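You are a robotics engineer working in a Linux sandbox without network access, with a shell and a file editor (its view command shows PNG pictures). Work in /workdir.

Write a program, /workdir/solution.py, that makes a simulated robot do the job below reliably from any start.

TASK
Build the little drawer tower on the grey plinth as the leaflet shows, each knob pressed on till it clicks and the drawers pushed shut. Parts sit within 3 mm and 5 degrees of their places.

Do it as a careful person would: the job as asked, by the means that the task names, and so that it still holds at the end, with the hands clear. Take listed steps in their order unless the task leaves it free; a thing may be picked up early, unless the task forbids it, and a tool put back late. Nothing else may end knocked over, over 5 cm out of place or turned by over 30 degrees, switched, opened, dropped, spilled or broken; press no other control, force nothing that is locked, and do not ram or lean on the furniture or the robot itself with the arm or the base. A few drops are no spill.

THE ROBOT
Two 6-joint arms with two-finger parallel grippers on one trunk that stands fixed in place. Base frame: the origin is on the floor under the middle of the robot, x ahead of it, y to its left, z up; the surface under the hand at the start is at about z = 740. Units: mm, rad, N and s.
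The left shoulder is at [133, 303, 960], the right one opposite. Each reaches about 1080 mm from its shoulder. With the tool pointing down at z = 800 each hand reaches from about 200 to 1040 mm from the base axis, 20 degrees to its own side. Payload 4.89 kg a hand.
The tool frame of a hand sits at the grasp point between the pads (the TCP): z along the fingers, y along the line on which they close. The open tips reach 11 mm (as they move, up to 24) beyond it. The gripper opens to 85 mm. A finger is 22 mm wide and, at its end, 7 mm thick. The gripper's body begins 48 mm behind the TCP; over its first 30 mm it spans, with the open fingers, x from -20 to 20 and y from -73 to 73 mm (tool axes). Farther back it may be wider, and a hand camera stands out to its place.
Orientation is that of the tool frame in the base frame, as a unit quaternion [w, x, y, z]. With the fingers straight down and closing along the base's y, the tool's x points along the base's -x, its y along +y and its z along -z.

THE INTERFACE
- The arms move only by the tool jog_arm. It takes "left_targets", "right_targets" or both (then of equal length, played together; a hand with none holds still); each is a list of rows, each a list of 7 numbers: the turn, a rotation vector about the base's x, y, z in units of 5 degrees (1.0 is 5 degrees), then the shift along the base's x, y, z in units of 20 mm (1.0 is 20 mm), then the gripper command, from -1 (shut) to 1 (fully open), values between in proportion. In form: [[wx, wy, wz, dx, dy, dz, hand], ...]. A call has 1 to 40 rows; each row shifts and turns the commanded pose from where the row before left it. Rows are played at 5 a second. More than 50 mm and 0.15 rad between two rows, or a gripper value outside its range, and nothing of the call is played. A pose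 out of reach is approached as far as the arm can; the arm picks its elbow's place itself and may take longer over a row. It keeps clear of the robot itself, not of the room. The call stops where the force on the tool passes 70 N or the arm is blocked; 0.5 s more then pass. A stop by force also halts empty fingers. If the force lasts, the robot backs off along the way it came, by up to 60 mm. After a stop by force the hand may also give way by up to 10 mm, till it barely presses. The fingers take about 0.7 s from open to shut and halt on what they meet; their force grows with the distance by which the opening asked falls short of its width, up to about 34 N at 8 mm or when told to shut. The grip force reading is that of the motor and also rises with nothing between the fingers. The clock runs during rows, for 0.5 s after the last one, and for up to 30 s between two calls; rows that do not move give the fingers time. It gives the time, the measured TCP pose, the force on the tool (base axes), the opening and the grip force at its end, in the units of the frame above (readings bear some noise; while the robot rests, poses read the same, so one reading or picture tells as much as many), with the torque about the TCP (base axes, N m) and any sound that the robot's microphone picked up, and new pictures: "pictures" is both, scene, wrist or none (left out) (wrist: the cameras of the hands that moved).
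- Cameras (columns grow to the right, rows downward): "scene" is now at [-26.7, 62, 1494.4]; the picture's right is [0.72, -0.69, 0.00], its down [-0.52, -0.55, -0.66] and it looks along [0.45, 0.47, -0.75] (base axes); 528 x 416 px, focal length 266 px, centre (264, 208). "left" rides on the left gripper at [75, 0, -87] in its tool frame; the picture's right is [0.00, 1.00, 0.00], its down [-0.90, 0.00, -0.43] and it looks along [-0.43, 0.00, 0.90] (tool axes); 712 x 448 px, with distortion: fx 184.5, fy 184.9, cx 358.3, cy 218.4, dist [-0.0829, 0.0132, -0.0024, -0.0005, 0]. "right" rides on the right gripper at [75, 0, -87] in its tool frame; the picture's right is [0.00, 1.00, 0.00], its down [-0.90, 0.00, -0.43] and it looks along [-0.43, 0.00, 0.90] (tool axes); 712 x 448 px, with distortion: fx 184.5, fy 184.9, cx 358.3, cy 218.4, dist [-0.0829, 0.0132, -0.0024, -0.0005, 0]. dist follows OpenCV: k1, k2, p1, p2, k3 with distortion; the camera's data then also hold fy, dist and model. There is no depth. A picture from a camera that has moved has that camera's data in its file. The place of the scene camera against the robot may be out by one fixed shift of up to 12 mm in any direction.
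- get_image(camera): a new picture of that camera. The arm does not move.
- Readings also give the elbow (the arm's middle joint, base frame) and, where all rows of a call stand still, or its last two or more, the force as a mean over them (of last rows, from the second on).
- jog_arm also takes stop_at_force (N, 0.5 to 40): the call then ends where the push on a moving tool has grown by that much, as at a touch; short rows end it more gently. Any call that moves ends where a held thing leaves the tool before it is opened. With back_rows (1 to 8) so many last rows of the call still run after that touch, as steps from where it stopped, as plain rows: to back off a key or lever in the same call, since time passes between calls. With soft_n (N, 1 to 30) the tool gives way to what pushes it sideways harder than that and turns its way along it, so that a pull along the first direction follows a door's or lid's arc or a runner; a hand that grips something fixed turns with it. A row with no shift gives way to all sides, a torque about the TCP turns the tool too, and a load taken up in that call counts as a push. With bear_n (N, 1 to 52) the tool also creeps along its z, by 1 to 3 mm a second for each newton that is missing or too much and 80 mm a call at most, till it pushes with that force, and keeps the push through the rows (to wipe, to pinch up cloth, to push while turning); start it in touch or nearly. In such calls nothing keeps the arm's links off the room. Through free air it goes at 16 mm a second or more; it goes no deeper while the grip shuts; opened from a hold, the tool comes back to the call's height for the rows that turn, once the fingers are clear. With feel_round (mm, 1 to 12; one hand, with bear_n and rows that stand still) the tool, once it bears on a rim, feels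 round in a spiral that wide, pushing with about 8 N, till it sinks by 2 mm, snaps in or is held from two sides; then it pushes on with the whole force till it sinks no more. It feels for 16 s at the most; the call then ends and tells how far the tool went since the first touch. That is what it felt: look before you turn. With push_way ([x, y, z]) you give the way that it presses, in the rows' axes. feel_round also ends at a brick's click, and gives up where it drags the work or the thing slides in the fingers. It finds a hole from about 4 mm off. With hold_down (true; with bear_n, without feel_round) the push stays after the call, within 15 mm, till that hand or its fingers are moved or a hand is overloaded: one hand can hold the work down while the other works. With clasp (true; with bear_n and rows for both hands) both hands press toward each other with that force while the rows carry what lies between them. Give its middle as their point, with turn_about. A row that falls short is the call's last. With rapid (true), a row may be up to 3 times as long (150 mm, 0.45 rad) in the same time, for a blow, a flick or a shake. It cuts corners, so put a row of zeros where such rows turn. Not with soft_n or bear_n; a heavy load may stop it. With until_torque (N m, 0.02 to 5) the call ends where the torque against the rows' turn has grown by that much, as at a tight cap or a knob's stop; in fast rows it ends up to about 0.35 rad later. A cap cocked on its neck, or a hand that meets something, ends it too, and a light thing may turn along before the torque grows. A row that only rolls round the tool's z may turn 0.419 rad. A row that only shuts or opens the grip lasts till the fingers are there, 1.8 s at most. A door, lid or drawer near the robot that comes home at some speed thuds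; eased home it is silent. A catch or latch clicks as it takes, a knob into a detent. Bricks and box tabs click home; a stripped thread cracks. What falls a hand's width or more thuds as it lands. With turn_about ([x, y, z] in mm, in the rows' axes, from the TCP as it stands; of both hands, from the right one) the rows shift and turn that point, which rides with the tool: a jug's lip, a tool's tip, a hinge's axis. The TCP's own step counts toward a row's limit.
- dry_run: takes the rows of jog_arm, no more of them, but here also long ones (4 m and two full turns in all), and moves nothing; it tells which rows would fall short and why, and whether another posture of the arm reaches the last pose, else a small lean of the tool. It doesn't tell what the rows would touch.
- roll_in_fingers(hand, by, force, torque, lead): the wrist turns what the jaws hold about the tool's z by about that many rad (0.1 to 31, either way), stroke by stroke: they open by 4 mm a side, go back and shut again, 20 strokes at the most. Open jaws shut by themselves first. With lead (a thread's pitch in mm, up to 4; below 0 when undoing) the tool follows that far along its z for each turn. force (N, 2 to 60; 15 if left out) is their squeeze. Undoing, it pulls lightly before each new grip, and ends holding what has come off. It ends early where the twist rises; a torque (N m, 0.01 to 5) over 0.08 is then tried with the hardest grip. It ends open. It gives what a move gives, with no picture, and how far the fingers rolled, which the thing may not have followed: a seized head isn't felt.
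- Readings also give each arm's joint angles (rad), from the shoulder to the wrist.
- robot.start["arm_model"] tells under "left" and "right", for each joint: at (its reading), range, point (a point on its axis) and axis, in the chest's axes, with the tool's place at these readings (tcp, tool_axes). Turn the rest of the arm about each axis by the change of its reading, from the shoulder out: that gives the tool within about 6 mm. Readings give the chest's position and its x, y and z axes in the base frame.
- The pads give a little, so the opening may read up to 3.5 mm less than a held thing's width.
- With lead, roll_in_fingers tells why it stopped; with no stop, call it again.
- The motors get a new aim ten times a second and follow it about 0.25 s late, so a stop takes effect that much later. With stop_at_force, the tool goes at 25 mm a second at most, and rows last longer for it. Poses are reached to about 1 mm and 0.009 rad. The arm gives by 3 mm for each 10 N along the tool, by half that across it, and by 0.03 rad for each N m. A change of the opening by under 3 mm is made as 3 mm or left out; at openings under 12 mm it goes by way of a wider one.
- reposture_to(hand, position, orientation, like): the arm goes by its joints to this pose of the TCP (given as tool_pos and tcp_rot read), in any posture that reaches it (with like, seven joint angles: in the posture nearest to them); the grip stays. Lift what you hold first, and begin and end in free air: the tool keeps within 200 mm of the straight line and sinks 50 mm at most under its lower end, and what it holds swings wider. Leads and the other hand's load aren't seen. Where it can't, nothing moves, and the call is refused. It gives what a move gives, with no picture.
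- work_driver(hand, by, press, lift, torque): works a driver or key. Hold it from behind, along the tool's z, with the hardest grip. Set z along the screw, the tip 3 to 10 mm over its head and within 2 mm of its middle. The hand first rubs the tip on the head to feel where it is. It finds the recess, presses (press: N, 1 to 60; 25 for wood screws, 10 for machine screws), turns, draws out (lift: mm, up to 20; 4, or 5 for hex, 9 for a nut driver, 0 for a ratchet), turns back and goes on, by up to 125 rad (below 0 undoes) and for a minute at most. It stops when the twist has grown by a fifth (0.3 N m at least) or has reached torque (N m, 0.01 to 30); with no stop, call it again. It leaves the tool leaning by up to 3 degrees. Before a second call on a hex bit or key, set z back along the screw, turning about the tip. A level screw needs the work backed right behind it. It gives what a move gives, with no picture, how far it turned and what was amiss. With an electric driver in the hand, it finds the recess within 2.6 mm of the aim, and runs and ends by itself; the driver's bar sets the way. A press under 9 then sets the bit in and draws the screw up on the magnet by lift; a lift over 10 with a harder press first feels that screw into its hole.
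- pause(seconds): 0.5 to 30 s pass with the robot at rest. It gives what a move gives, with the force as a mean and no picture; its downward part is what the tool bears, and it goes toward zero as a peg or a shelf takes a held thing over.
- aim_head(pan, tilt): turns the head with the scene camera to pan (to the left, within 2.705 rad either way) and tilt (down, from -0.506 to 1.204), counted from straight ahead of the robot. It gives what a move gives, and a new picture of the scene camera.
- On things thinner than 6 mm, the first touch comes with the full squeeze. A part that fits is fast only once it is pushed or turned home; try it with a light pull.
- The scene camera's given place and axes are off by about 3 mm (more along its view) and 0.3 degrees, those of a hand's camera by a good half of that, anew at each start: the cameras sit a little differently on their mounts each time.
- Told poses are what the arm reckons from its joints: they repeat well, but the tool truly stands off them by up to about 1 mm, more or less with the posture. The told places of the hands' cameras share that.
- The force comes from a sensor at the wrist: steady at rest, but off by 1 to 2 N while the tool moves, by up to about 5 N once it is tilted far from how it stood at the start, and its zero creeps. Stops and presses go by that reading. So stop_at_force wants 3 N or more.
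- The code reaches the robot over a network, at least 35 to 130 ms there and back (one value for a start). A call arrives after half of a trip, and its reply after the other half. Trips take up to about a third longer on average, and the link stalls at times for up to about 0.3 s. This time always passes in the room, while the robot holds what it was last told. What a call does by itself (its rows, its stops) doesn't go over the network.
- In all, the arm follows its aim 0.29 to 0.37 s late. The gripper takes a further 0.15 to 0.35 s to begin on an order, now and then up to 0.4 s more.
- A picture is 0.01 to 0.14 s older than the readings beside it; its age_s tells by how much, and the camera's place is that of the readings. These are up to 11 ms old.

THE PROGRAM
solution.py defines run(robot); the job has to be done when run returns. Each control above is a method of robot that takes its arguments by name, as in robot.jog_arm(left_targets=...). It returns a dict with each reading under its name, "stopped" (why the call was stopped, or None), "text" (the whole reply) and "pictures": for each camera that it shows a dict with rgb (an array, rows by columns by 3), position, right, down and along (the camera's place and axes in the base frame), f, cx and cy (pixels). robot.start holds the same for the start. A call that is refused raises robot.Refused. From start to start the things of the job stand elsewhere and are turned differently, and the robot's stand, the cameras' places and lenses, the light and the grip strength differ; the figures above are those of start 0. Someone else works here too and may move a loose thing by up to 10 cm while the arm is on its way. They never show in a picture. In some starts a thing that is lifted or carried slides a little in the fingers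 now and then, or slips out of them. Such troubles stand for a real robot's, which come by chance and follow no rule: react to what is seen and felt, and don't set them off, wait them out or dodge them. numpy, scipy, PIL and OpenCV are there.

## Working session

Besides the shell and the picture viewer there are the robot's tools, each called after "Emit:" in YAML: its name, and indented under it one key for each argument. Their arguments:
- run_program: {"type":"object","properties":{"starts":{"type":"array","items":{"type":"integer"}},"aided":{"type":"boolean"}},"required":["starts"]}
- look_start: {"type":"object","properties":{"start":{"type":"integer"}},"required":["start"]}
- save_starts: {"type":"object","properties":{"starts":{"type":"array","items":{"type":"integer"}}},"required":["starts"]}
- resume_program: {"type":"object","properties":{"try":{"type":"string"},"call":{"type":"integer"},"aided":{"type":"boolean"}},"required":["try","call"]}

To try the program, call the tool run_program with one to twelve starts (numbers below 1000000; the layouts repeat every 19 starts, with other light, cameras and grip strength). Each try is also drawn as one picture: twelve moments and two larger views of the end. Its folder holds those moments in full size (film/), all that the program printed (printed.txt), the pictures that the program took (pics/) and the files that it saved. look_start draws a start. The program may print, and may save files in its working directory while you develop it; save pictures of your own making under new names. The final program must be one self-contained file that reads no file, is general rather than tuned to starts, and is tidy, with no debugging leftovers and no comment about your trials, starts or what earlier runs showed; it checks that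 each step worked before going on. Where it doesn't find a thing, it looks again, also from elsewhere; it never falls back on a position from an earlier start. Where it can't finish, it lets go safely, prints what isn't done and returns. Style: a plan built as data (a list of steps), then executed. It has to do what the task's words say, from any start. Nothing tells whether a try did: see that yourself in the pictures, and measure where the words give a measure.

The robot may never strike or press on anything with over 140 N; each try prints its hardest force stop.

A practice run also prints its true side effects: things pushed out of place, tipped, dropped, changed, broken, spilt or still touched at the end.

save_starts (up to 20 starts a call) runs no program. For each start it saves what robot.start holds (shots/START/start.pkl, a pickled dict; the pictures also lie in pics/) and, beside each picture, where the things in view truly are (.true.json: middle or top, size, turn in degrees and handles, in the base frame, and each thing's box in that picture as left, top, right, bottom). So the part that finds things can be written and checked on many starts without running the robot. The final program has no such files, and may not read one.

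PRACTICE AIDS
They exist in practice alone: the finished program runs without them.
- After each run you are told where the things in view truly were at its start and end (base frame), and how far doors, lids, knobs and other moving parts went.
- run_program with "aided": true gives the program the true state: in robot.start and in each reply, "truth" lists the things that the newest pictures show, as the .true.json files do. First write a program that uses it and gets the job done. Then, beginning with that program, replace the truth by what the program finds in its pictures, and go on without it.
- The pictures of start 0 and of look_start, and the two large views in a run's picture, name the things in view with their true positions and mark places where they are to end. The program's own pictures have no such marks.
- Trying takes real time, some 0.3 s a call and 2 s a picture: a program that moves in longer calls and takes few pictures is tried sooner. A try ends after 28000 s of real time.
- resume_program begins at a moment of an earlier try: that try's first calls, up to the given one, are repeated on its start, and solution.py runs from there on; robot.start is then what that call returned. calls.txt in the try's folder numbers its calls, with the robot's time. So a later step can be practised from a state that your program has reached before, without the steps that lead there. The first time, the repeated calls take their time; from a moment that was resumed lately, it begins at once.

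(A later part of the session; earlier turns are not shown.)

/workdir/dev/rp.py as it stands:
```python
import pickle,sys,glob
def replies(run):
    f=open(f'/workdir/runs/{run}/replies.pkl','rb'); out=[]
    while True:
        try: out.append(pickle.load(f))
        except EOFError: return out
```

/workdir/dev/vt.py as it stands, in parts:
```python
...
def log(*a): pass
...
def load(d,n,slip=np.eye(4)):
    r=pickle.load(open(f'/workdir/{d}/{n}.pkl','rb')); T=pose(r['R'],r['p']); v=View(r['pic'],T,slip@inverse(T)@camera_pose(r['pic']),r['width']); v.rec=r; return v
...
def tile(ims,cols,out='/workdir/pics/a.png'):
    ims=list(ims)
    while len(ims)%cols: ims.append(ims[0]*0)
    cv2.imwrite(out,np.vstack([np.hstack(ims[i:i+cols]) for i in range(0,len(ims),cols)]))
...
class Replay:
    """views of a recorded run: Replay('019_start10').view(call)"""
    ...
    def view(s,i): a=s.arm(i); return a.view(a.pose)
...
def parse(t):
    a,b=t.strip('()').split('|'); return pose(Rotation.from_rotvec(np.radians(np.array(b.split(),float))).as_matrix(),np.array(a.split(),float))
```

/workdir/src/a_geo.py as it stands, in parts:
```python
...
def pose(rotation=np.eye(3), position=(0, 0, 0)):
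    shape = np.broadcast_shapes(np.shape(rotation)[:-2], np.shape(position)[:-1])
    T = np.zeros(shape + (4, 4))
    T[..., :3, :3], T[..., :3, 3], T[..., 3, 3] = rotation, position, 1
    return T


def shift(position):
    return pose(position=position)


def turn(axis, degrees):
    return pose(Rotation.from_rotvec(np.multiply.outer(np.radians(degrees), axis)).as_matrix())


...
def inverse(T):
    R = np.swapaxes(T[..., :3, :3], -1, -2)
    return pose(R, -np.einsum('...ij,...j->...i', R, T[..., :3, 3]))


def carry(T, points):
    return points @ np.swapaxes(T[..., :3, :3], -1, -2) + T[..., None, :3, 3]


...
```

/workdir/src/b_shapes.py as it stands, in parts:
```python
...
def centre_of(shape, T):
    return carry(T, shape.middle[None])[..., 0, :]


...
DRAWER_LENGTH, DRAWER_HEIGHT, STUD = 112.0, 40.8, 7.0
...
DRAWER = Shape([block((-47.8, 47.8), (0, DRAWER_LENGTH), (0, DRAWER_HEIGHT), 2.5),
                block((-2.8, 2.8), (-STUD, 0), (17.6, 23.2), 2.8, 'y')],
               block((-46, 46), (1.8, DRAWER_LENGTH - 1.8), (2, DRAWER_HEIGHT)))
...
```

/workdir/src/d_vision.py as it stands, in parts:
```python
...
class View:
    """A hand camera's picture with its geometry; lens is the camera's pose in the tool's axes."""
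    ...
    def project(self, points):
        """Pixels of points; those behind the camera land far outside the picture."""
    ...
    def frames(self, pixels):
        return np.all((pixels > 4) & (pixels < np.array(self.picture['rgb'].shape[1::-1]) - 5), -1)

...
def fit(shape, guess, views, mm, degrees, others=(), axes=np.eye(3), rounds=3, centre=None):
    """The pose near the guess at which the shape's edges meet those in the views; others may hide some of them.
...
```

```bash
cd /workdir; cat dev/vt.py; cat dev/drop.py; cat dev/dbg.py; grep -n "other way round\|refound.*drawer" runs/0{27,28,33,34,35}_*/log.txt | cut -c1-190
```

```text
import sys,pickle,json,glob,os,time
sys.path.insert(0,'/workdir/dev')
for f in sorted(glob.glob('/workdir/src/*.py')): exec(compile(open(f).read(),f,'exec'))
def log(*a): pass
def show(T): return '(' + ' '.join(f'{v:.1f}' for v in T[:3, 3]) + '|' + ' '.join(f'{v:.1f}' for v in np.degrees(Rotation.from_matrix(T[:3, :3]).as_rotvec())) + ')'
def call_no(): return 0
def true_error(*a): return ''
def truth_pose(t):
    n=t['name']; c=np.array(t['centre'],float); R=turn(Z,t.get('yaw',0))
    if 'plinth' in n: return 'plinth',PLINTH,shift([*c[:2],t['foot_top_z'][0]])@R
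    if n=='tower frame': return 'frame',FRAME,shift([*c[:2],t['foot_top_z'][0]])@R
    if n=='tower top': return 'top',TOP,shift([*c[:2],t['foot_top_z'][0]])@R
    if 'little' in n: return n.split()[1],DRAWER,shift([*c[:2],t['foot_top_z'][0]])@R@turn(X,-90)@shift([0,-112,-20.5])
    if 'knob' in n: return 'knob',KNOB,shift([*c[:2],t['foot_top_z'][0]])@R
    return None
def q2T(p,q): return pose(Rotation.from_quat([q[1],q[2],q[3],q[0]]).as_matrix(),p)
def load(d,n,slip=np.eye(4)):
    r=pickle.load(open(f'/workdir/{d}/{n}.pkl','rb')); T=pose(r['R'],r['p']); v=View(r['pic'],T,slip@inverse(T)@camera_pose(r['pic']),r['width']); v.rec=r; return v
def start_view(s,side,slip=np.eye(4)):
    d=pickle.load(open(f'/workdir/shots/{s}/start.pkl','rb'))
    T=q2T(d[side+'_tool_pos'],d[side+'_tcp_rot']); return View(d['pictures'][side],T,slip@inverse(T)@camera_pose(d['pictures'][side]),d[side+'_gripper_width'])
def overlay(v,items,box=None,sc=3,others=None,label=''):
    if box is None:
        px=np.vstack([v.project(carry(T,s.corners)) for s,T in items]); c=np.clip((px.min(0)+px.max(0))/2,[110,80],[600,368]).astype(int); box=(c[0]-110,c[1]-80,c[0]+110,c[1]+80)
    im=cv2.resize(v.rgb[box[1]:box[3],box[0]:box[2],::-1].clip(0,255).astype(np.uint8),None,fx=sc,fy=sc,interpolation=cv2.INTER_CUBIC)
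    for k,(s,T) in enumerate(items):
        p,a,sh,_=v.edges(s,T,[o for j,o in enumerate(items) if j!=k] if others is None else others)
        for u in (v.project(p[sh])-box[:2]+0.5)*sc-0.5: cv2.circle(im,(int(u[0]*16),int(u[1]*16)),12,[(0,0,255),(0,255,0),(255,0,0),(0,255,255)][k%4],-1,cv2.LINE_AA,4)
    cv2.putText(im,str(label),(5,22),0,.7,(0,0,255),2)
    return im
def tile(ims,cols,out='/workdir/pics/a.png'):
    ims=list(ims)
    while len(ims)%cols: ims.append(ims[0]*0)
    cv2.imwrite(out,np.vstack([np.hstack(ims[i:i+cols]) for i in range(0,len(ims),cols)]))
np.set_printoptions(precision=2,suppress=True,linewidth=170)
def tune(score,d,steps,passes=3):
    d=dict(d); best=score(d)
    for p in range(passes):
        for k in steps:
            h=steps[k]/(1+p*0.5)
            for _ in range(4):
                a,b=score({**d,k:d[k]-h}),score({**d,k:d[k]+h})
                if max(a,b)<=best:
                    x=d[k]+0.5*h*(a-b)/min(a-2*best+b,-1e-9); s=score({**d,k:x})
                    if s>best: d[k],best=x,s
                    break
                d[k],best=(d[k]-h,a) if a>b else (d[k]+h,b)
        print({k:round(float(v),2) for k,v in d.items()},round(best,4),flush=True)
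    return d
_slips={}
def slips(s):
    if s not in _slips:
        out={}
        for side in('left','right'):
            v=start_view(s,side); f=fit(v.pads,v.tool,[v],2.5,0.1,axes=v.tool[:3,:3]); out[side]=inverse(f.pose)@v.tool
        _slips[s]=out
    return _slips[s]
def dview(s,n):
    p=f'/workdir/data/{s}/{n}.pkl'
    if not os.path.exists(p): return None
    side=pickle.load(open(p,'rb'))['side']; return load(f'data/{s}',n,slips(s)[side])
def dthings(s): return [x for x in map(truth_pose,pickle.load(open(f'/workdir/data/{s}/things.pkl','rb'))) if x]
def resting(shape,R):
    c=carry(R,shape.corners); return shift([-c[:,0].mean(),-c[:,1].mean(),-c[:,2].min()])@R
def all_truth(s): return pickle.load(open(f'/workdir/data/{s}/things.pkl','rb'))
def truth_things(ts):
    out={};n={'frame':0,'knob':0}
    for t in ts:
        x=truth_pose(t); name=t['name']
        if x:
            k=x[0]
            if k in n: n[k]+=1; k=f'{k} {n[k]}'
            if x[1] is DRAWER: k+=' drawer'
            out[k]=x[2]
        elif name in('frame tray','drawer tray','leaflet'): out[name]=shift([*t['centre'][:2],740])@turn(Z,t['yaw'])
    return out
def err(name,T,truth):
    s=kind_of(name); best=None
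    for n,P in truth.items():
        if kind_of(n) is s:
            for a in np.arange(0,360,s.period or 2):
                d=np.linalg.norm(centre_of(s.shape,T)-centre_of(s.shape,P)); an=apart(T,P@turn(Z,a))[1]
                if best is None or d+an*.01<best[0]+best[1]*.01: best=(d,an)
    return best or (999,999)
def true_world(s):
    w=World(); w.loose=truth_things(all_truth(s)); w.fence(); w.tower=w.loose.pop('plinth'); w.built['plinth']=np.eye(4); return w
from rp import replies
class Replay:
    """views of a recorded run: Replay('019_start10').view(call)"""
    def __init__(s,run):
        s.R=replies(run); st=s.R[0][2]
        class Rb: start=st
        s.arms={k:Arm(Rb,k,World(),{}) for k in SIDES}
    def arm(s,i):
        side=s.R[i][1]['camera']; a=s.arms[side]; j=i
        while s.R[j][0]=='get_image': j-=1
        a.note(s.R[j][2]); a.picture=s.R[i][2]['pictures'][side]; return a
    def view(s,i): a=s.arm(i); return a.view(a.pose)
    def pics(s): return [i for i,r in enumerate(s.R) if r[0]=='get_image']
    def truth(s,i): return s.R[i][2].get('truth')
def parse(t):
    a,b=t.strip('()').split('|'); return pose(Rotation.from_rotvec(np.radians(np.array(b.split(),float))).as_matrix(),np.array(a.split(),float))

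# ---- development only: opens the fingers while carrying, to practise the recovery
_go, _VICTIMS, _RNG = Arm.go, {}, []
TRIES = 11
def _dropping_go(self, poses):
    if not _RNG:
        g = np.random.default_rng(int(self.robot.start['pictures']['left']['rgb'].sum()) % 100000); _RNG.append(g)
        for name in [g.choice(FRAMES + ['top', 'top']), *g.choice(DRAWERS, 2, False), *g.choice(KNOBS, 2, False)]:
            _VICTIMS[str(name)] = int(g.integers(3, 10) if g.random() < 0.6 else g.integers(10, 24))
    if self.part in _VICTIMS:
        k = _VICTIMS[self.part]
        if k > len(poses):
            _VICTIMS[self.part] -= len(poses)
            return _go(self, poses)
        del _VICTIMS[self.part]
        self.play(poses[:k])
        part, self.part = self.part, None
        log('DROP', part, show(self.held), 'tower', show(inverse(self.world.tower) @ self.held), '#', call_no())
        self.shut_to(self.width + 14); self.shut_to(0.0); self.part = part
        self.rest(1)
        return _go(self, poses[min(k, len(poses) - 1):])
    return _go(self, poses)
Arm.go = _dropping_go


# ---- development only
import pickle as _pickle, time as _time
_TRUTH, _CALLS = {}, []
_LOG = open('log.txt', 'w')
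def log(*a): print(*a, file=_LOG, flush=True)
def call_no(): return _CALLS[0].n
def show(T):
    return '(' + ' '.join(f'{v:.1f}' for v in T[:3, 3]) + '|' + ' '.join(f'{v:.1f}' for v in np.degrees(Rotation.from_matrix(T[:3, :3]).as_rotvec())) + ')'
def true_error(name, T):
    key = {'plinth': 'grey plinth', 'top': 'tower top'}.get(name, 'tower frame' if name.startswith('frame ') and 'tray' not in name else 'drawer knob' if 'knob' in name else name)
    ts = [t for t in _TRUTH.get('now', []) if t['name'].endswith(key)]
    if not ts: return ''
    c = centre_of(kind_of(name).shape, T)
    t = min(ts, key=lambda t: np.linalg.norm(c - t['centre']))
    return f"[true off {np.round(c - t['centre'], 1)} yaw {(bearing(T[:3, 0]) - t.get('yaw', 0) + 180) % 360 - 180:.1f}]"
class _Recorder:
    def __init__(self, robot):
        self.robot, self.start, self.Refused, self.n = robot, robot.start, robot.Refused, 0
        self.file = open('replies.pkl', 'wb'); self.keep('start', {}, robot.start)
    def keep(self, name, kw, reply):
        _pickle.dump((name, kw, dict(reply)), self.file); self.file.flush()
        if reply.get('truth'):
            new = reply['truth']; names = {t['name'] for t in new}
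            _TRUTH['now'] = new + [t for t in _TRUTH.get('now', []) if t['name'] not in names or 'knob' in t['name'] or 'frame' in t['name']][:60]
    def __getattr__(self, name):
        def call(**kw):
            reply = getattr(self.robot, name)(**kw); self.n += 1; self.keep(name, kw, reply)
            extra = [l for l in reply['text'].split('\n') if not l.startswith(('clock', 'left_', 'right_', 'chest', 'head pan', 'left joints', 'right joints', 'left picture', 'right picture', 'stopped in'))] if name != 'get_image' else []
            if extra or reply.get('stopped'): log(f'      #{self.n}', (reply.get('stopped') or '').replace('the force on the tool changed by as much as was asked; the commanded pose now lies on the row', 'force')[:150 if 'as was asked' not in (reply.get('stopped') or '') else 40], '|', ' / '.join(extra)[:250])
            return reply
        return call
_run = run
def run(robot):
    t = _time.process_time(); r = _Recorder(robot); _CALLS.append(r)
    try: _run(r)
    finally: log('calls', r.n, 'cpu', round(_time.process_time() - t))
runs/027_start57/log.txt:103:  refound pink drawer (445.5 393.6 857.5|-64.6 76.2 -74.3) [true off [-1.6 -0.2  1.8] yaw -0.3]
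runs/028_start41/log.txt:168:  refound pink drawer (702.4 176.0 739.8|-3.8 0.4 176.0) [true off [ 0.8 -0.3  0.3] yaw 0.0]
runs/028_start41/log.txt:169:  refound purple drawer NO
runs/028_start41/log.txt:200:  refound purple drawer NO
runs/028_start41/log.txt:205:  refound purple drawer NO
runs/028_start41/log.txt:210:  refound purple drawer NO
runs/028_start41/log.txt:215:  refound purple drawer NO
runs/028_start41/log.txt:220:  refound purple drawer NO
runs/028_start41/log.txt:225:  refound purple drawer NO
runs/028_start41/log.txt:230:  refound purple drawer NO
runs/028_start41/log.txt:235:  refound purple drawer NO
runs/028_start41/log.txt:243:  refound purple drawer NO
runs/028_start41/log.txt:249:  refound purple drawer NO
runs/028_start41/log.txt:257:  refound purple drawer NO
runs/028_start41/log.txt:263:  refound purple drawer NO
runs/028_start41/log.txt:268:  refound purple drawer NO
runs/028_start41/log.txt:273:  refound purple drawer NO
runs/028_start41/log.txt:337:  refound purple drawer NO
runs/028_start42/log.txt:163:  refound purple drawer (348.4 668.9 852.8|-39.4 -103.0 103.3) [true off [-1.   0.4  1.3] yaw -0.6]
runs/028_start45/log.txt:163:  refound pink drawer (705.2 -29.7 751.9|-0.5 2.6 -116.7) [true off [-1.4  0.2 -0.6] yaw 0.2]
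runs/028_start50/log.txt:123:  refound teal drawer (645.4 -11.3 761.7|-5.2 12.0 -139.8) [true off [-1.2 -0.6 -1.3] yaw -0.2]
runs/028_start50/log.txt:124:  refound pink drawer (662.8 33.3 746.4|27.1 11.6 35.5) [true off [ 3.6 -4.8 -3.4] yaw 179.9]
runs/028_start50/log.txt:125:  refound purple drawer (524.7 174.8 739.1|1.9 -7.7 -137.2) [true off [-2.2  1.2 -3. ] yaw -0.4]
runs/028_start50/log.txt:208:  refound pink drawer (841.2 219.1 739.2|-2.7 0.1 102.3) [true off [ 6.3 -0.6 -1.8] yaw 179.3]
runs/028_start54/log.txt:157:  refound pink drawer (537.8 248.2 749.6|-2.6 -2.0 35.6) [true off [ 0.3 -2.5 -1.8] yaw 0.7]
runs/034_start231/log.txt:168:  refound teal drawer (810.8 190.9 737.3|0.8 1.3 92.6) 
runs/035_start1/log.txt:135:  refound teal drawer (564.0 -52.2 753.1|-12.4 10.0 107.2) [true off [ 6.7  2.5 -1.5] yaw 179.9]
runs/035_start1/log.txt:195:  refound pink drawer (393.5 -41.7 742.5|2.5 1.3 -127.1) [true off [-1.1 -1.1 -1.2] yaw -0.2]
runs/035_start2/log.txt:132:  refound teal drawer (626.7 -216.9 738.5|-0.4 -0.7 -69.6) [true off [-2.2 -1.3 -1.1] yaw 0.4]
runs/035_start2/log.txt:178:  refound pink drawer (573.3 161.7 755.2|1.3 8.1 -176.7) [true off [-0.1 -0.3 -0.3] yaw 0.1]
runs/035_start2/log.txt:179:  refound purple drawer NO
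runs/035_start3/log.txt:198:  refound pink drawer (589.0 -54.4 747.1|4.1 1.0 17.4) [true off [ 1.9 -5.8  2.2] yaw -179.6]
runs/035_start3/log.txt:199:  refound purple drawer NO
runs/035_start3/log.txt:202:SETBACK 241 the pink drawer lies the other way round
runs/035_start3/log.txt:223:  refound purple drawer NO
runs/035_start3/log.txt:224:  refound pink drawer (557.0 47.1 754.2|-1.3 6.3 -162.2) [true off [0.5 0.8 1.5] yaw -0.3]
runs/035_start3/log.txt:244:  refound purple drawer NO
runs/035_start3/log.txt:245:  refound pink drawer (591.8 -62.2 745.2|5.2 1.2 19.1) [true off [ 2.4 -5.6  2.3] yaw -179.9]
runs/035_start3/log.txt:249:SETBACK 312 the pink drawer lies the other way round
runs/035_start3/log.txt:271:  refound purple drawer NO
runs/035_start3/log.txt:272:  refound pink drawer (552.9 34.7 749.0|-5.5 2.6 -159.0) [true off [-1.9 -0.7 -0.9] yaw 1.0]
runs/035_start3/log.txt:296:  refound purple drawer NO
runs/035_start3/log.txt:297:  refound pink drawer (596.0 -75.9 743.6|2.0 -0.3 19.8) [true off [ 1.2 -7.3 -2.3] yaw 179.8]
runs/035_start3/log.txt:302:SETBACK 381 the pink drawer lies the other way round
runs/035_start3/log.txt:306:SETBACK 384 the pink drawer lies the other way round
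runs/035_start3/log.txt:327:  refound purple drawer NO
runs/035_start3/log.txt:333:  refound purple drawer NO
runs/035_start3/log.txt:338:  refound purple drawer NO
runs/035_start3/log.txt:350:  refound purple drawer NO
runs/035_start3/log.txt:360:  refound purple drawer NO
runs/035_start3/log.txt:366:  refound purple drawer NO
runs/035_start3/log.txt:371:  refound purple drawer NO
runs/035_start3/log.txt:376:  refound purple drawer NO
runs/035_start3/log.txt:387:  refound purple drawer NO
runs/035_start3/log.txt:394:  refound purple drawer NO
runs/035_start3/log.txt:399:  refound purple drawer NO
runs/035_start6/log.txt:144:  refound teal drawer NO
runs/035_start6/log.txt:145:  refound pink drawer (639.5 47.0 857.0|-41.6 100.9 -101.4) [true off [-0.2  0.2  1.5] yaw -0.4]
runs/035_start6/log.txt:159:  refound teal drawer NO
runs/035_start6/log.txt:160:  refound pink drawer (639.5 46.7 856.7|-42.3 101.0 -101.0) [true off [-0.4  0.1  1.2] yaw 0.0]
runs/035_start6/log.txt:161:  refound purple drawer (579.7 107.0 856.7|-42.1 100.6 -101.2) [true off [-0.   0.2  1.2] yaw 0.0]
runs/035_start6/log.txt:174:  refound teal drawer NO
runs/035_start6/log.txt:175:  refound pink drawer (639.6 46.4 857.1|-41.6 100.9 -101.1) [true off [-0.  -0.2  1.6] yaw -0.3]
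runs/035_start6/log.txt:176:  refound purple drawer (579.5 106.1 856.5|-41.8 100.8 -100.6) [true off [ 0.  -0.2  1. ] yaw 0.2]
runs/035_start6/log.txt:187:  refound teal drawer NO
runs/035_start6/log.txt:188:  refound pink drawer (639.9 46.5 857.0|-41.9 101.0 -101.1) [true off [ 0.1 -0.1  1.5] yaw -0.2]
runs/035_start6/log.txt:199:  refound teal drawer NO
runs/035_start6/log.txt:200:  refound purple drawer (579.7 106.5 856.5|-42.2 101.4 -100.6) [true off [-0.3  0.3  0.8] yaw -0.0]
runs/035_start6/log.txt:214:  refound teal drawer NO
runs/035_start6/log.txt:215:  refound pink drawer (639.3 46.2 856.6|-42.2 100.6 -101.3) [true off [-0.5 -0.7  1.1] yaw -0.0]
runs/035_start6/log.txt:216:  refound purple drawer (579.5 106.2 857.1|-42.3 101.2 -100.9) [true off [-0.6 -0.3  1.5] yaw -0.0]
runs/035_start6/log.txt:221:  refound teal drawer NO
runs/035_start6/log.txt:232:  refound teal drawer NO
runs/035_start6/log.txt:233:  refound purple drawer (579.1 106.0 856.8|-42.0 100.9 -100.7) [true off [-0.6 -0.3  1.2] yaw 0.2]
runs/035_start6/log.txt:247:  refound teal drawer NO
runs/035_start6/log.txt:248:  refound pink drawer (639.7 46.2 856.6|-41.8 100.4 -101.2) [true off [ 0.3 -0.5  1.3] yaw 0.1]
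runs/035_start6/log.txt:249:  refound purple drawer (579.9 106.6 857.0|-41.7 100.5 -101.5) [true off [ 0.4 -0.3  1.6] yaw -0.2]
runs/035_start6/log.txt:254:  refound teal drawer NO
runs/035_start6/log.txt:309:  refound teal drawer NO
runs/035_start6/log.txt:310:  refound purple drawer (478.9 164.4 738.6|7.6 -10.1 -138.9) [true off [-0.4 -0.1  1.2] yaw -0.1]
```

```bash
cd /workdir; cat src/g_plan.py
```

```text
# ---------------------------------------------------------------- grips and strokes

Grips = namedtuple('Grips', 'poses costs opening width')       # tool poses in a part's axes
Way = namedtuple('Way', 'cost side grips grip origin goal')    # with the part's pose as it is taken and as it is left
Step = namedtuple('Step', 'action part level needs')           # needs: the part that must be in the tower before

SIDES, OTHER = ('left', 'right'), {'left': 'right', 'right': 'left'}
BACK, LIFT = shift([-70 * Z, -35 * Z, 0 * Z]), shift(70 * Z)
PAD, PINCH, STRADDLE = 11.0, 24.0, 36.0               # half a finger's width; openings around a wall and a knob
SHUT, PROUD = -55.7, 54.0                             # y of a shut drawer's front; how far it stands out when let go
TILTS = (0, 15, -15, 30, -30, 40, -40, 50, -50, 58, -58)


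def clear_grips(shape, poses, costs, opening, width):
    balls = np.vstack(hand_balls(opening))
    gaps = Obstacles(walls_of(shape)).gaps(carry(np.array(poses)[:, None] @ BACK, balls[:, :3]), balls[:, 3])
    clear = gaps.min((1, 2)) > -0.5
    return Grips(np.array(poses)[clear], np.array(costs)[clear], opening, width)


def reaching(rim, down, along, tilt, flip, depth, width=0.0):
    """The tool with its fingertips this deep beyond a point on a rim, tilted along the rim."""
    cos, sin, _ = heading(tilt)
    tips = aim(along * sin + down * cos, flip * along, rim + (depth - PAD * abs(sin)) * down)
    return tips @ shift(-fingertip(width) * Z)


def rim_grips(shape, offsets, depths, tilts=TILTS, walls=slice(4)):
    """Pinches on the walls of an open box. One that is both shallow and tilted lets the box sag."""
    poses, costs = [], []
    for wall in (w for w in walls_of(shape)[walls] if w.half[2] > 2):
        along = Y if wall.half[0] < 2 else X
        for offset, depth, tilt, flip in itertools.product(offsets, depths, tilts, (-1, 1)):
            poses.append(reaching(wall.pose[:3, 3] + offset * along + wall.half[2] * Z, -Z, along, tilt, flip, depth))
            sag = (tilt / 45) ** 2 * (24 / depths[0]) ** 3 + (offset / 35) ** 2
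            costs.append(0.3 * sag + 1 - depth / depths[0])
    return clear_grips(shape, poses, costs, PINCH, 2 * walls_of(shape)[0].half[0])


def spanning(shape, spots, down, along, depth, opening, width):
    """Grips across the whole thickness of a part, at some spots on it."""
    choices = list(itertools.product(np.array(spots), TILTS[:7], (-1, 1)))
    poses = [reaching(spot, down, along, tilt, flip, depth, width) for spot, tilt, flip in choices]
    return clear_grips(shape, poses, [0.4 * (tilt / 45) ** 2 for _, tilt, _ in choices], opening, width)


def pointings(choices, opening, width):
    """The tool at an angle to the z axis, the foremost corner of its fingertips at a place: (angle, place, cost)."""
    poses, costs = [], []
    for (angle, place, cost), flip in itertools.product(choices, (1, -1)):
        T = turn(Y, -angle) @ aim(-Z, flip * X)
        poses.append(shift(place - carry(T, np.array([[-flip * PAD * (angle > 0), 0, fingertip(width)]]))[0]) @ T)
        costs.append(cost + 1.0 * (flip < 0 < width))
    return Grips(np.array(poses), np.array(costs), opening, width)


def placed(grips, frames):
    """The same grips in each of the frames."""
    poses = (frames[:, None] @ grips.poses).reshape(-1, 4, 4)
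    return grips._replace(poses=poses, costs=np.tile(grips.costs, len(frames)))


GRIPS = {                                             # those with which a part can be built in
    FRAME: rim_grips(FRAME, (0, -25, 25), (24,)),
    TOP: rim_grips(TOP, (0, -30, 30), (11.5,)),
    DRAWER: rim_grips(DRAWER, (-18,), (25, 18), (30, 38, 45), slice(2)),
    KNOB: pointings([(45, (0, 0, 2.5), 0), (30, (-2.7, 0, 2.5), 0.3), (60, (2.7, 0, 2.5), 0.3), (60, (-2, 0, 2.5), 1)],
                    STRADDLE, 21.0),
}
SPARE_GRIPS = {                                       # others, with which it can be moved or turned over
    DRAWER: [spanning(DRAWER, grid((-39, 39), [0], [DRAWER_HEIGHT / 2]), Y, X, 24, 58.0, DRAWER_HEIGHT),
             rim_grips(DRAWER, (0, -20, 20), (24,)),
             placed(pointings([(45, (-1.5, 0, 1.2), 2)], PINCH, 5.6), aim(-Y, np.array([Z, -Z]), (0, 0, 20.4)))],
    KNOB: [placed(GRIPS[KNOB], shift([16.5 * Z]) @ turn(X, 180)), spanning(KNOB, [12.5 * Z], X, Z, 6, STRADDLE, 21.0)],
}
PUSHES = pointings([(45, (0, 0, 0), 0), (30, (0, 0, 0), 0.1), (55, (0, 0, 0), 0.1)], STRADDLE, STRADDLE)
POKES = pointings([(45, (0, 0, 16), 0), (30, (0, 0, 16), 0.1), (55, (0, 0, 16), 0.1)], 0, 0)
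HOLDS = pointings([(tilt, (-x, 0, 13), (tilt / 55) ** 2 + x / 50) for tilt in (0, 20, 40, 55) for x in (0, 20)], 0, 0)
STROKES = {                                           # a part's way to its seat, in the seat's axes
    FRAME: shift([30 * Z, 0 * Z]),
    TOP: shift([30 * Z, 0 * Z]),
    DRAWER: shift([(0, -distance, 1.8) for distance in (DRAWER_LENGTH + 18, 92, PROUD)]),
    KNOB: shift([30 * Z, 15 * Z, 0 * Z]),
}
PLAY = {                                              # mm and degrees: how far off a part is sought, and may be
    FRAME: (((1, 1, 2.5), (2, 2, 1)), (3, 2.5)),
    TOP: (((1, 1, 2.5), (2, 2, 1)), (3, 2.5)),
    DRAWER: (((1, 5, 2), (3, 1, 1)), (15, 8)),
    KNOB: ((1.5, 1), (4, 5)),
}


def seat(shape, level):
    """Where a part belongs, in the tower's axes."""
    floor = PLINTH_HEIGHT + STOREY * level
    if shape is KNOB:
        return aim(-Y, -Z, (0, SHUT, floor + FLOOR + DRAWER_HEIGHT / 2))
    return shift((0, SHUT, floor + FLOOR) if shape is DRAWER else (0, 0, floor))


def alike(name, T):
    """All the poses that are the same as T for this thing."""
    return T @ turn(Z, np.arange(0, 360, kind_of(name).period or 22.5))


def fitting(side, frames, stroke, grips, obstacles, after=np.eye(4)):
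    """The cost of each grip in each of the frames, along the stroke and back out."""
    tools = frames[:, None, None] @ stroke @ grips.poses[:, None]
    return strain(side, np.concatenate([after @ tools, tools[:, :, -1:] @ BACK[::-1]], 2), grips.opening, obstacles)


def some(grips, which):
    return grips._replace(poses=grips.poses[which], costs=grips.costs[which])


# ---------------------------------------------------------------- what is known of the desk

TRAYS = ['frame tray', 'drawer tray']


def on_desk(T):
    return aim(Z, T[:3, 0], (*T[:2, 3], DESK_HEIGHT))


class World:
    """The poses of the loose things, and the tower with the parts that are built into it."""

    def __init__(self):
        self.forget()

    def forget(self):
        self.loose, self.built, self.tower, self.parked = {}, {}, np.eye(4), {}
        self.clicked = False                          # whether a click was heard since a knob last came to its stud
        self.bounds = [block((-600, 2000), (-1500, 1800), (0, DESK_HEIGHT)), rod(-60, 0, (700, 1650), 130)]

    def copy(self):
        other = World()
        other.__dict__.update(self.__dict__, loose=dict(self.loose), built=dict(self.built))
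        return other

    def things(self, without=()):
        poses = {**self.loose, **{name: self.tower @ T for name, T in self.built.items()}}
        return [(shape_of(name), T) for name, T in poses.items() if name not in without]

    def solids(self, without=()):
        solids = [s for shape, T in self.things(without) for s in moved(walls_of(shape), T)]
        if 'leaflet' in self.loose:
            board = LEAFLET.solids[0]
            solids += moved([board._replace(half=board.half + 6), block((-215, 215), (50, 105), (0, 265))],
                            self.loose['leaflet'])
        return solids + self.bounds

    def obstacles(self, side, without=(), other=None, more=()):
        """What one arm must keep clear of; other: the other arm as solids, if it is not parked."""
        other = other or arm_solids(OTHER[side], self.parked[OTHER[side]], FULL_OPENING)
        return Obstacles([*self.solids(without), *other, *more])

    def middle(self, names):
        return np.mean([centre_of(shape_of(name), self.loose[name]) for name in names], 0)

    def footprint(self, names):
        return np.vstack([carry(self.loose[name], shape_of(name).corners) for name in names])

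    def fence(self):
        """Bounds the room a little beyond the things on the sides away from the robot; picks parking places."""
        trays, spread = self.footprint(TRAYS), self.footprint(TRAYS + ['leaflet'])
        for quarter in range(4):
            T = turn(Z, bearing(self.loose['frame tray'][:3, 0]) + 90 * quarter)
            edge, bases = (spread @ T[:3, 0]).max(), max(MOUNT * MIRROR[side] @ T[:3, 0] for side in SIDES)
            wall = max((trays @ T[:3, 0]).max() + 190, edge + 20, bases + 340)
            if edge > bases:
                self.bounds = self.bounds + moved([block((edge + 15, 3000), (-3000, 3000), (0, DESK_HEIGHT + 115)),
                                                   block((wall, 3000), (-3000, 3000), (0, 3000))], T)
        for side in SIDES:
            out = heading(np.arange(70, -30, -10)) * MIRROR[side]
            T = aim(-Z + 0 * out, -out, MOUNT * MIRROR[side] + 400 * out + 180 * Z)
            costs = strain(side, T[:, None], FULL_OPENING, Obstacles(self.solids())) + 0.02 * np.arange(len(T))
            self.parked[side] = joints_for(side, T[costs.argmin()])

    def floor_under(self, points):
        """The height of the desk or tray under each point."""
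        heights = np.full(points.shape[:-1], DESK_HEIGHT)
        for name in set(TRAYS) & set(self.loose):
            local = carry(inverse(self.loose[name]), points)
            heights[np.all(np.abs(local[..., :2]) < shape_of(name).half[:2], -1)] += TRAY_FLOOR
        return heights

    def settled(self, name, T):
        """The pose put level on the desk or a tray, if it is nearly so."""
        shape = shape_of(name)
        up = np.round(T[2, :3]) @ T[:3, :3].T
        level = pose(Rotation.from_rotvec(np.cross(up, Z)).as_matrix(), centre_of(shape, T))
        level = level @ shift(-centre_of(shape, T)) @ T
        corners = carry(level, shape.corners)
        floors = self.floor_under(corners)
        sink = floors[0] - corners[:, 2].min()
        return shift(sink * Z) @ level if up[2] > 0.998 and np.ptp(floors) == 0 and abs(sink) < 3.5 else T

    def free_for(self, name, poses, gap):
        """At which of the poses a part stands on the desk between the known things, this far from them."""
        points = carry(poses, skin(shape_of(name)))
        within = Delaunay(self.footprint(TRAYS + ['leaflet'])[:, :2]).find_simplex(points[..., :2]) >= 0
        points[..., 2] = np.maximum(points[..., 2], points[..., 2].min(-1, keepdims=True) + gap + 1)
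        return within.all(-1) & (Obstacles(self.solids([name])).gaps(points).min(-1) > gap)

    def free_lane(self, site, gap):
        """Whether the plinth can be slid from where it is to the site, whichever way round."""
        return self.free_for('plinth', between(self.nearest_end(site), site, 12, 7)[2:], gap).all()

    def nearest_end(self, site):
        ends = alike('plinth', self.tower)
        return ends[apart(ends, site)[1].argmin()]

    def perches(self, name, T, views):
        """Poses at which a part that fell from this pose may have come to lie on the tower."""
        sort, summit = kind_of(name), carry(self.tower, self.stack().corners)[:, 2].max()
        floor = summit - (2 * TOP.hollow.half[2] if sort.shape is KNOB else PEG / 2)
        lowered = shift((floor - carry(T, sort.shape.corners)[:, 2].min()) * Z) @ T
        seen = likely_places(sort.shape, lies_of(sort, 2), sort.likeness, views, self.tower[:3, 3], 65, 24, (), floor)
        return [lowered, *seen[:20]]

    def build(self, name, level):
        self.loose.pop(name, None)
        self.built[name] = seat(shape_of(name), level)

    def adopt(self, step):
        """Counts a loose part as built in if it is found in its place, a drawer if it lies well inside its bay."""
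        name, shape = step.part, shape_of(step.part)
        goals, now = alike(name, seat(shape, step.level)), inverse(self.tower) @ self.loose[name]
        mm, degrees = apart(goals, now)
        if shape is DRAWER:
            mm = np.linalg.norm(carry(inverse(goals) @ now, DRAWER_LENGTH * Y[None])[:, 0] * (1, 0.06, 1), axis=1)
        near = {FRAME: (2.5 * (step.level > 0), 2.5), TOP: (2.5, 2.5), DRAWER: (5.5, 12), KNOB: (5, 25)}[shape]
        if np.any((mm < near[0]) & (degrees < near[1])):
            self.build(name, step.level)
            self.built[name][1, 3] = now[1, 3] if shape is DRAWER else self.built[name][1, 3]

    def stack(self, without=()):
        return Stack([(shape_of(name), T) for name, T in self.built.items() if name not in without])

    def picks(self, name, side, grips):
        """For each grip, the cost of taking up a loose part with it, and the pose of the part to go by."""
        origins = alike(name, self.loose[name])
        costs = fitting(side, origins, np.eye(4)[None], grips, self.obstacles(side, [name]), LIFT)
        return costs.min(0) + grips.costs, origins[costs.argmin(0)]

    def placings(self, name, side, grips, goals, stroke):
        """The grips with which a part can go along the stroke to one of the goals, with their costs and goals."""
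        points = carry(goals[:, None] @ stroke, skin(shape_of(name)))
        loose = [s for shape, T in self.things([name, *self.built, *TRAYS]) for s in moved(walls_of(shape), T)]
        gaps = Obstacles(loose).gaps(points).min((1, 2))
        clear = (gaps > 3) & (Obstacles(self.solids([name, *self.built])).gaps(points).min((1, 2)) > -2)
        costs = np.full((len(goals), len(grips.poses)), np.inf)
        if clear.any() and costs.size:
            costs[clear] = fitting(side, goals[clear], stroke, grips, self.obstacles(side, [name]))
            costs[clear] += 6 * np.exp(-gaps[clear, None] / 6)
        good = np.isfinite(costs.min(0))
        return some(grips._replace(costs=grips.costs + costs.min(0)), good), goals[costs.argmin(0)[good]]

    def ways(self, name, goals, stroke, choice=None):
        """Ways to bring a part along the stroke to one of the goals, best first; choice: (side, grips) pairs."""
        ways = []
        for side, grips in choice or [(side, GRIPS[shape_of(name)]) for side in SIDES]:
            grips, ends = self.placings(name, side, grips, goals, stroke)
            if len(ends):
                costs, origins = self.picks(name, side, grips) if name in self.loose else (grips.costs, ends)
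                ways += [Way(cost, side, grips, *rest) for cost, *rest in zip(costs, grips.poses, origins, ends)]
        return sorted((way for way in ways if way.cost < np.inf), key=first)

    def homing(self, step, site):
        """The goals and the stroke of a step. The first frame, once seated, slides the plinth to the site."""
        shape = shape_of(step.part)
        if shape is FRAME and step.level == 0:
            slide = between(self.nearest_end(site), site, 20, 12) @ seat(FRAME, 0)
            return slide[:1], np.vstack([STROKES[FRAME], inverse(slide[0]) @ slide])
        goals = alike(step.part, self.tower @ seat(shape, step.level))
        return goals[goals[:, 2, 0] < -0.3] if shape is KNOB else goals, STROKES[shape]

    def nudge(self, side, frame, distance, grips, without=(), other=None):
        """The best way for an empty hand to come along the frame's z: its cost, and its last pose in the frame."""
        rolls = turn(Z, np.arange(0, 360, 22.5))
        stroke = shift(np.linspace(distance * Z, 0, 2 + int(distance / 16)))
        costs = grips.costs + fitting(side, frame @ rolls, stroke, grips, self.obstacles(side, without, other))
        roll, grip = np.unravel_index(costs.argmin(), costs.shape)
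        return costs[roll, grip], rolls[roll] @ grips.poses[grip]

    def standing_out(self, name):
        """How far from its bay a hand has to begin in order to push a drawer."""
        return max(SHUT - self.built[name][1, 3], PROUD) + 15

    def push(self, side, step):
        return self.nudge(side, self.tower @ seat(KNOB, step.level), self.standing_out(step.part), PUSHES,
                          [step.part, *(name for name in self.built if shape_of(name) is KNOB)])

    def hold(self, side, tool):
        """How the other hand best holds the tower down while this one presses a knob on, ending at this pose."""
        q = joints_for(side, shift(np.outer([0, -60], self.tower[:3, 1])) @ tool)
        presser = [s for each in q if np.isfinite(each).all() for s in arm_solids(side, each, STRADDLE)]
        return self.nudge(OTHER[side], self.tower @ seat(TOP, 3), 30, HOLDS, other=presser)

    def poke(self, side, step):
        """How a hand best presses on the head of a knob, counting the hold that goes with it."""
        frame = self.tower @ seat(KNOB, step.level)
        cost, tool = self.nudge(side, frame, 30, POKES, [step.part])
        return cost + self.hold(side, frame @ tool)[0], tool

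    def with_hold(self, ways):
        """The best of the ways to press a knob on, counting the hold that goes with each."""
        best = [way for side in SIDES for way in [w for w in ways if w.side == side][:2]]
        best = [way._replace(cost=way.cost + self.hold(way.side, way.goal @ way.grip)[0]) for way in best]
        return sorted((way for way in best if way.cost < np.inf), key=first)

    def free_places(self, name, rest, near):
        """Poses around a place at which a part can rest, out of the lane in front of the tower."""
        spots = near * (1, 1, 0) + grid(range(-480, 481, 40), range(-480, 481, 40), [0])
        spots[:, 2] = self.floor_under(spots)
        spots = spots[Obstacles(self.solids([name])).gaps(spots + 25 * Z) > 15]
        poses = (shift(spots)[:, None] @ turn(Z, np.arange(0, 360, 20.0)) @ rest).reshape(-1, 4, 4)
        crowded = self.copy()
        crowded.bounds = self.bounds + moved([block((-110, 110), (-330, 0), (0, 200))], self.tower)
        return poses[crowded.free_for(name, poses, 25.0 if shape_of(name) is KNOB else 12.0)]

    def stopover(self, name, near, onward=None, choice=None):
        """A way to set a part down in a free place, from where one of the onward (side, grips) can take it; or None."""
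        sort = kind_of(name)
        if not choice:
            kinds = [GRIPS[sort.shape], *SPARE_GRIPS.get(sort.shape, [])]
            choice = [(side, some(grips, np.isfinite(self.picks(name, side, grips)[0])))
                      for grips in kinds for side in SIDES]
        for rest in sort.rests:
            usable = [(side, some(grips, (rest @ grips.poses)[:, 2, 2] < -0.2)) for side, grips in choice]
            if not any(len(grips.poses) for _, grips in usable):
                continue
            poses = self.free_places(name, rest, near)
            costs = np.full(len(poses), np.inf if onward else 0.0)
            for side, grips in onward or ():
                grips = some(grips, (rest @ grips.poses)[:, 2, 2] < -0.2)
                grips = some(grips, np.argsort(grips.costs)[:6])
                if len(grips.poses) and len(poses):
                    picks = fitting(side, poses, np.eye(4)[None], grips, self.obstacles(side, [name]), LIFT)
                    costs = np.minimum(costs, (picks + grips.costs).min(1))
            costs += np.linalg.norm(poses[:, :3, 3] - near, axis=1) / 400
            ways = []
            for k in np.argsort(costs)[:min(np.isfinite(costs).sum(), 300)]:
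                stroke = inverse(poses[k]) @ shift([40 * Z, 0 * Z]) @ poses[k]
                found = self.ways(name, alike(name, poses[k]), stroke, usable)
                ways += [way._replace(cost=way.cost + costs[k]) for way in found[:1]]
                if len(ways) == 10:
                    break
            if ways:
                return min(ways, key=first)
        return None


# ---------------------------------------------------------------- the plan

FRAMES, KNOBS = ([f'{name} {n}' for n in (1, 2, 3)] for name in ('frame', 'knob'))
DRAWERS = ['pink drawer', 'teal drawer', 'purple drawer']     # from the bottom up, as the leaflet shows them
PARTS = [*FRAMES, 'top', *DRAWERS, *KNOBS]
USUAL_COST = {'stack': 0.1, 'slide in': 0.6, 'push shut': 0.4, 'press on': 3.4}     # even with plenty of room


def make_plan(world):
    """The job as a list of steps in the leaflet's order. Of like parts, one that is in no other's way goes last."""
    def in_turn(names):
        def cost(order):
            rest, total = world.copy(), 0
            for name in order:
                total += min(5, *(rest.picks(name, side, GRIPS[shape_of(name)])[0].min() for side in SIDES))
                del rest.loose[name]
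            return total
        return min(itertools.permutations(names), key=cost)

    storeys, drawers = ['plinth', *in_turn(FRAMES), 'top'], [(name, DRAWERS.index(name)) for name in in_turn(DRAWERS)]
    plan = [Step('stack', name, level, storeys[level]) for level, name in enumerate(storeys[1:])]
    for name, level in drawers:
        plan += [Step('slide in', name, level, 'top'), Step('push shut', name, level, name)]
    plan += [Step('press on', name, level, DRAWERS[level]) for level, name in enumerate(KNOBS)]
    return plan + [Step('push shut', name, level, name) for name, level in drawers]


def choose_site(world, plan):
    """The pose for the tower at which all steps go best, as near as may be to where the plinth lies."""
    stages, stage = [], world.copy()
    for step in dict.fromkeys(plan):
        grips, choice, base = GRIPS[shape_of(step.part)], [], np.inf
        for side in SIDES if step.part in stage.loose else ():
            costs = stage.picks(step.part, side, grips)[0]
            choice.append((side, some(grips, np.argsort(costs)[:min(np.isfinite(costs).sum(), 24)])))
            base = min(base, costs.min())
        stages.append((step, stage.copy(), choice, base))
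        stage.build(step.part, step.level)

    def cost_of(site, step, stage, choice, base):
        stage, grips = stage.copy(), GRIPS[shape_of(step.part)]
        stage.tower = stage.tower if step is plan[0] else site
        if step.action == 'push shut':
            return min(stage.push(side, step)[0] for side in SIDES)
        if step is plan[0] and not stage.free_lane(site, 3.5):
            return np.inf
        goals, stroke = stage.homing(step, site)
        if base == np.inf:
            placings = (stage.placings(step.part, side, grips, goals, stroke)[0] for side in SIDES)
            return min(each.costs.min(initial=np.inf) for each in placings)
        ways = stage.ways(step.part, goals, stroke, choice)
        ways = stage.with_hold(ways) if step.action == 'press on' else ways
        return ways[0].cost - base if ways else np.inf

    offsets = np.array(list(itertools.product(*[np.arange(-240, 241, 40)] * 2, [0])))
    sites = (shift(offsets)[:, None] @ world.tower @ turn(Z, np.arange(0, 360, 12.0))).reshape(-1, 4, 4)
    mm, degrees = apart(sites, world.tower)
    degrees = np.minimum(degrees, 180 - degrees)
    moving = mm / 100 + degrees / 60 + 0.3 * (mm + degrees > 1) + 1.5 * ((mm > 45) | (degrees > 27))
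    free = world.free_for('plinth', sites, 5.0) | (moving < 0.01)
    best, least = world.tower, np.inf
    for site, total in sorted(zip(sites[free], moving[free]), key=lambda pair: pair[1]):
        costs = []
        for entry in stages:
            if total + sum(costs) >= least or sum(costs) == np.inf:
                stages.insert(0, stages.pop(int(np.argmax(costs or [0]))))
                break
            costs.append(max(cost_of(site, *entry) - USUAL_COST[entry[0].action], 0))
        if len(costs) == len(stages) and total + sum(costs) < least:
            best, least = site, total + sum(costs)
    DBG.update(sites=free.sum(), least=least, parts=[(e[0].part, round(float(cost_of(best, *e)), 1)) for e in stages])  #DBG
    return best
DBG = {}  #DBG
```

```bash
cd /workdir; cat dev/rp.py; sed -n 128,150p runs/035_start1/log.txt | cut -c1-200; cat > dev/t53.py <<'EOF'
exec(open('/workdir/dev/vt.py').read())
cases=[]
for run in ['028_start41','028_start45','028_start50','028_start54','034_start231','035_start1','035_start2','035_start3','035_start6']:
    L=open(f'/workdir/runs/{run}/log.txt').read().split('\n'); rp=None
    for i,l in enumerate(L):
        m=re.match(r'\s+refound (\w+ drawer) (\(.*?\))(.*)',l)
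        if not m: continue
        T=parse(m[2])
        if abs(T[2,1])>0.6: continue
        nxt=next((int(x) for l2 in L[i:] for x in re.findall(r'(?:# ?|SETBACK )(\d+)',l2)[:1]),None)
        rp=rp or Replay(run)
        pics=[p for p in rp.pics() if p<=nxt][-9:]
        c=centre_of(DRAWER,T)
        vs=[rp.view(p) for p in pics]
        vs=[(p,v) for p,v in zip(pics,vs) if np.linalg.norm(v.eye-c)<420 and v.frames(v.project(c[None])).all() and p>nxt-25]
        tk=next((l2 for l2 in L[i:i+6] if 'take '+m[1] in l2),None)
        near=None
        if tk: n=int(tk.split('#')[-1]); near=rp.view(next(p for p in rp.pics() if p>n))
        yaw=re.search(r'yaw (-?[\d.]+)',m[3]); wrong=bool(yaw and abs(float(yaw[1]))>90)
        print(run,m[1],nxt,[p for p,_ in vs],near is not None,wrong)
        cases.append(dict(run=run,name=m[1],T=T,wrong=wrong,views=[(v.picture,v.tool,inverse(v.tool)@v.camera,v.opening) for _,v in vs],near=near and (near.picture,near.tool,inverse(near.tool)@near.camera,near.opening)))
pickle.dump(cases,open('/workdir/data/lying.pkl','wb'))
EOF
OMP_NUM_THREADS=1 python dev/t53.py
```

```text
import pickle,sys,glob
def replies(run):
    f=open(f'/workdir/runs/{run}/replies.pkl','rb'); out=[]
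    while True:
        try: out.append(pickle.load(f))
        except EOFError: return out
   hues ('teal drawer',) [166.]
   found teal drawer 0.7 [506. -66. 773.] [-0.24 -0.03 -0.97]
   hues ('teal drawer',) [167.]
   found teal drawer 0.71 [506. -66. 773.] [-0.24 -0.03 -0.97]
   hues ('teal drawer',) [167.]
   found teal drawer 0.71 [513. -63. 774.] [ 0.24  0.01 -0.97]
   hues ('teal drawer',) [167.]
  refound teal drawer (564.0 -52.2 753.1|-12.4 10.0 107.2) [true off [ 6.7  2.5 -1.5] yaw 179.9]
  refound knob 2 NO
  take teal drawer left 0.9 grip (-46.9 25.9 42.3|-110.4 -110.4 -29.6) # 160
   sharpen teal drawer 0.78 66 change (-0.6 2.2 0.8|1.1 -0.6 0.8) [true off [5.4 1.  0.6] yaw -179.4]
   width 3.2 at (0.2 0.1 -0.8|-0.2 0.0 -0.1)
   in hand teal drawer 0.71 [0.71, 0.73, 0.7] 59 off (-0.1 0.8 -1.0|0.1 0.1 0.0) w 3.2
   SLID 0.59 0.72 (0.0 -0.0 2.6|0.1 -0.0 -0.0)
   in hand teal drawer 0.72 [0.72, 0.72, 0.72] 54 off (0.0 0.0 0.0|0.0 0.0 -0.0) w 2.8
   vantage -0.74 [  0.   0.   0. -20.] # 168
   in hand teal drawer 0.70 [0.72, 0.73, 0.71] 59 off (-0.0 -0.0 0.1|0.0 0.0 0.1) w 2.8
   tower 0.62 0.62 108 change (-0.7 -0.1 -0.6|0.0 -0.1 -0.1)  [true off [ 0.1 -0.8 -1.1] yaw 0.4]
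   in hand teal drawer 0.70 [0.7, 0.7, 0.7] 59 off (-0.0 -0.1 0.1|-0.0 0.0 0.1) w 2.8
   ready (0.0 10.5 -0.0|0.3 -0.2 0.0)
   in hand teal drawer 0.68 [0.71, 0.73, 0.69] 41 off (-0.1 0.1 0.2|-0.0 0.0 0.1) w 2.8
   tower 0.52 0.51 93 change (-0.3 0.2 -0.0|-0.1 0.1 -0.0)  [true off [ 0.2 -1.2 -1.2] yaw 0.4]
   in 1.0 (0.7 -54.4 1.3|0.3 -0.2 0.1) [-1.  -0.2  2.2]
028_start41 pink drawer 195 [178, 180, 182, 184, 186, 193, 195] True False
028_start45 pink drawer 183 [159, 167, 171, 173, 179, 181, 183] True False
028_start50 teal drawer 146 [127, 129, 131, 133, 135, 138, 140, 142, 144] True False
028_start50 pink drawer 146 [127, 129, 131, 133, 135, 138, 140, 142, 144] False True
028_start50 purple drawer 146 [133, 135, 138, 140] False False
028_start50 pink drawer 239 [217, 219, 221, 223, 225, 231, 233, 235, 237] True True
028_start54 pink drawer 187 [170, 172, 174, 176, 178, 180, 182, 184, 186] True False
034_start231 teal drawer 200 [181, 187, 191, 194, 196, 198] True False
035_start1 teal drawer 160 [142, 144, 146, 148, 150, 152, 155, 158, 160] True True
035_start1 pink drawer 221 [204, 208, 210, 216, 218, 220] True False
035_start2 teal drawer 151 [135, 139, 141, 147, 149, 151] True False
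035_start2 pink drawer 217 [198, 200, 202, 205, 207, 209, 211, 213, 216] True False
035_start3 pink drawer 239 [223, 225, 227, 229, 231, 233, 235, 237, 239] True True
035_start3 pink drawer 275 [256, 258, 260, 263, 265, 268, 272, 274] True False
035_start3 pink drawer 310 [291, 293, 295, 297, 299, 301, 303, 306] True True
035_start3 pink drawer 346 [328, 330, 332, 334, 336, 338, 345] True False
035_start3 pink drawer 379 [361, 363, 365, 369, 371, 373, 378] True True
035_start6 purple drawer 466 [450, 452, 454, 456, 458, 460, 462, 464, 466] True False
```

```bash
cd /workdir; cat > dev/t54.py <<'EOF'
exec(open('/workdir/dev/vt.py').read())
cases=pickle.load(open('/workdir/data/lying.pkl','rb'))
REV=shift(DRAWER_LENGTH*Y)@turn(Z,180)
ims=[]
for k,c in enumerate(cases):
    T=c['T']@(REV if c['wrong'] else np.eye(4))
    vs=[View(*v) for v in c['views']][-4:]+([View(*c['near'])] if c['near'] else [])
    vs=vs[-4:]
    row=[]
    for v in vs:
        f=fit(DRAWER,T,[v],(3,3,1.5),(1.5,1.5,2.5))
        for P in (f.pose,f.pose@REV):
            p=v.project(carry(P,np.array([[0,-3.5,20.4]])))[0]
            im=cv2.getRectSubPix(v.rgb,(40,40),tuple(map(float,p)))[:,:,::-1].clip(0,255).astype(np.uint8)
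            im=cv2.resize(im,None,fx=2.5,fy=2.5,interpolation=cv2.INTER_CUBIC)
            cv2.putText(im,f'{k}{"W" if c["wrong"] else ""} {f.support:.2f}',(2,10),0,.35,(0,0,255),1)
            row.append(im)
    while len(row)<8: row.append(row[0]*0)
    ims+=row
tile(ims,16)
EOF
OMP_NUM_THREADS=1 python dev/t54.py
```

```text
(no output)
```

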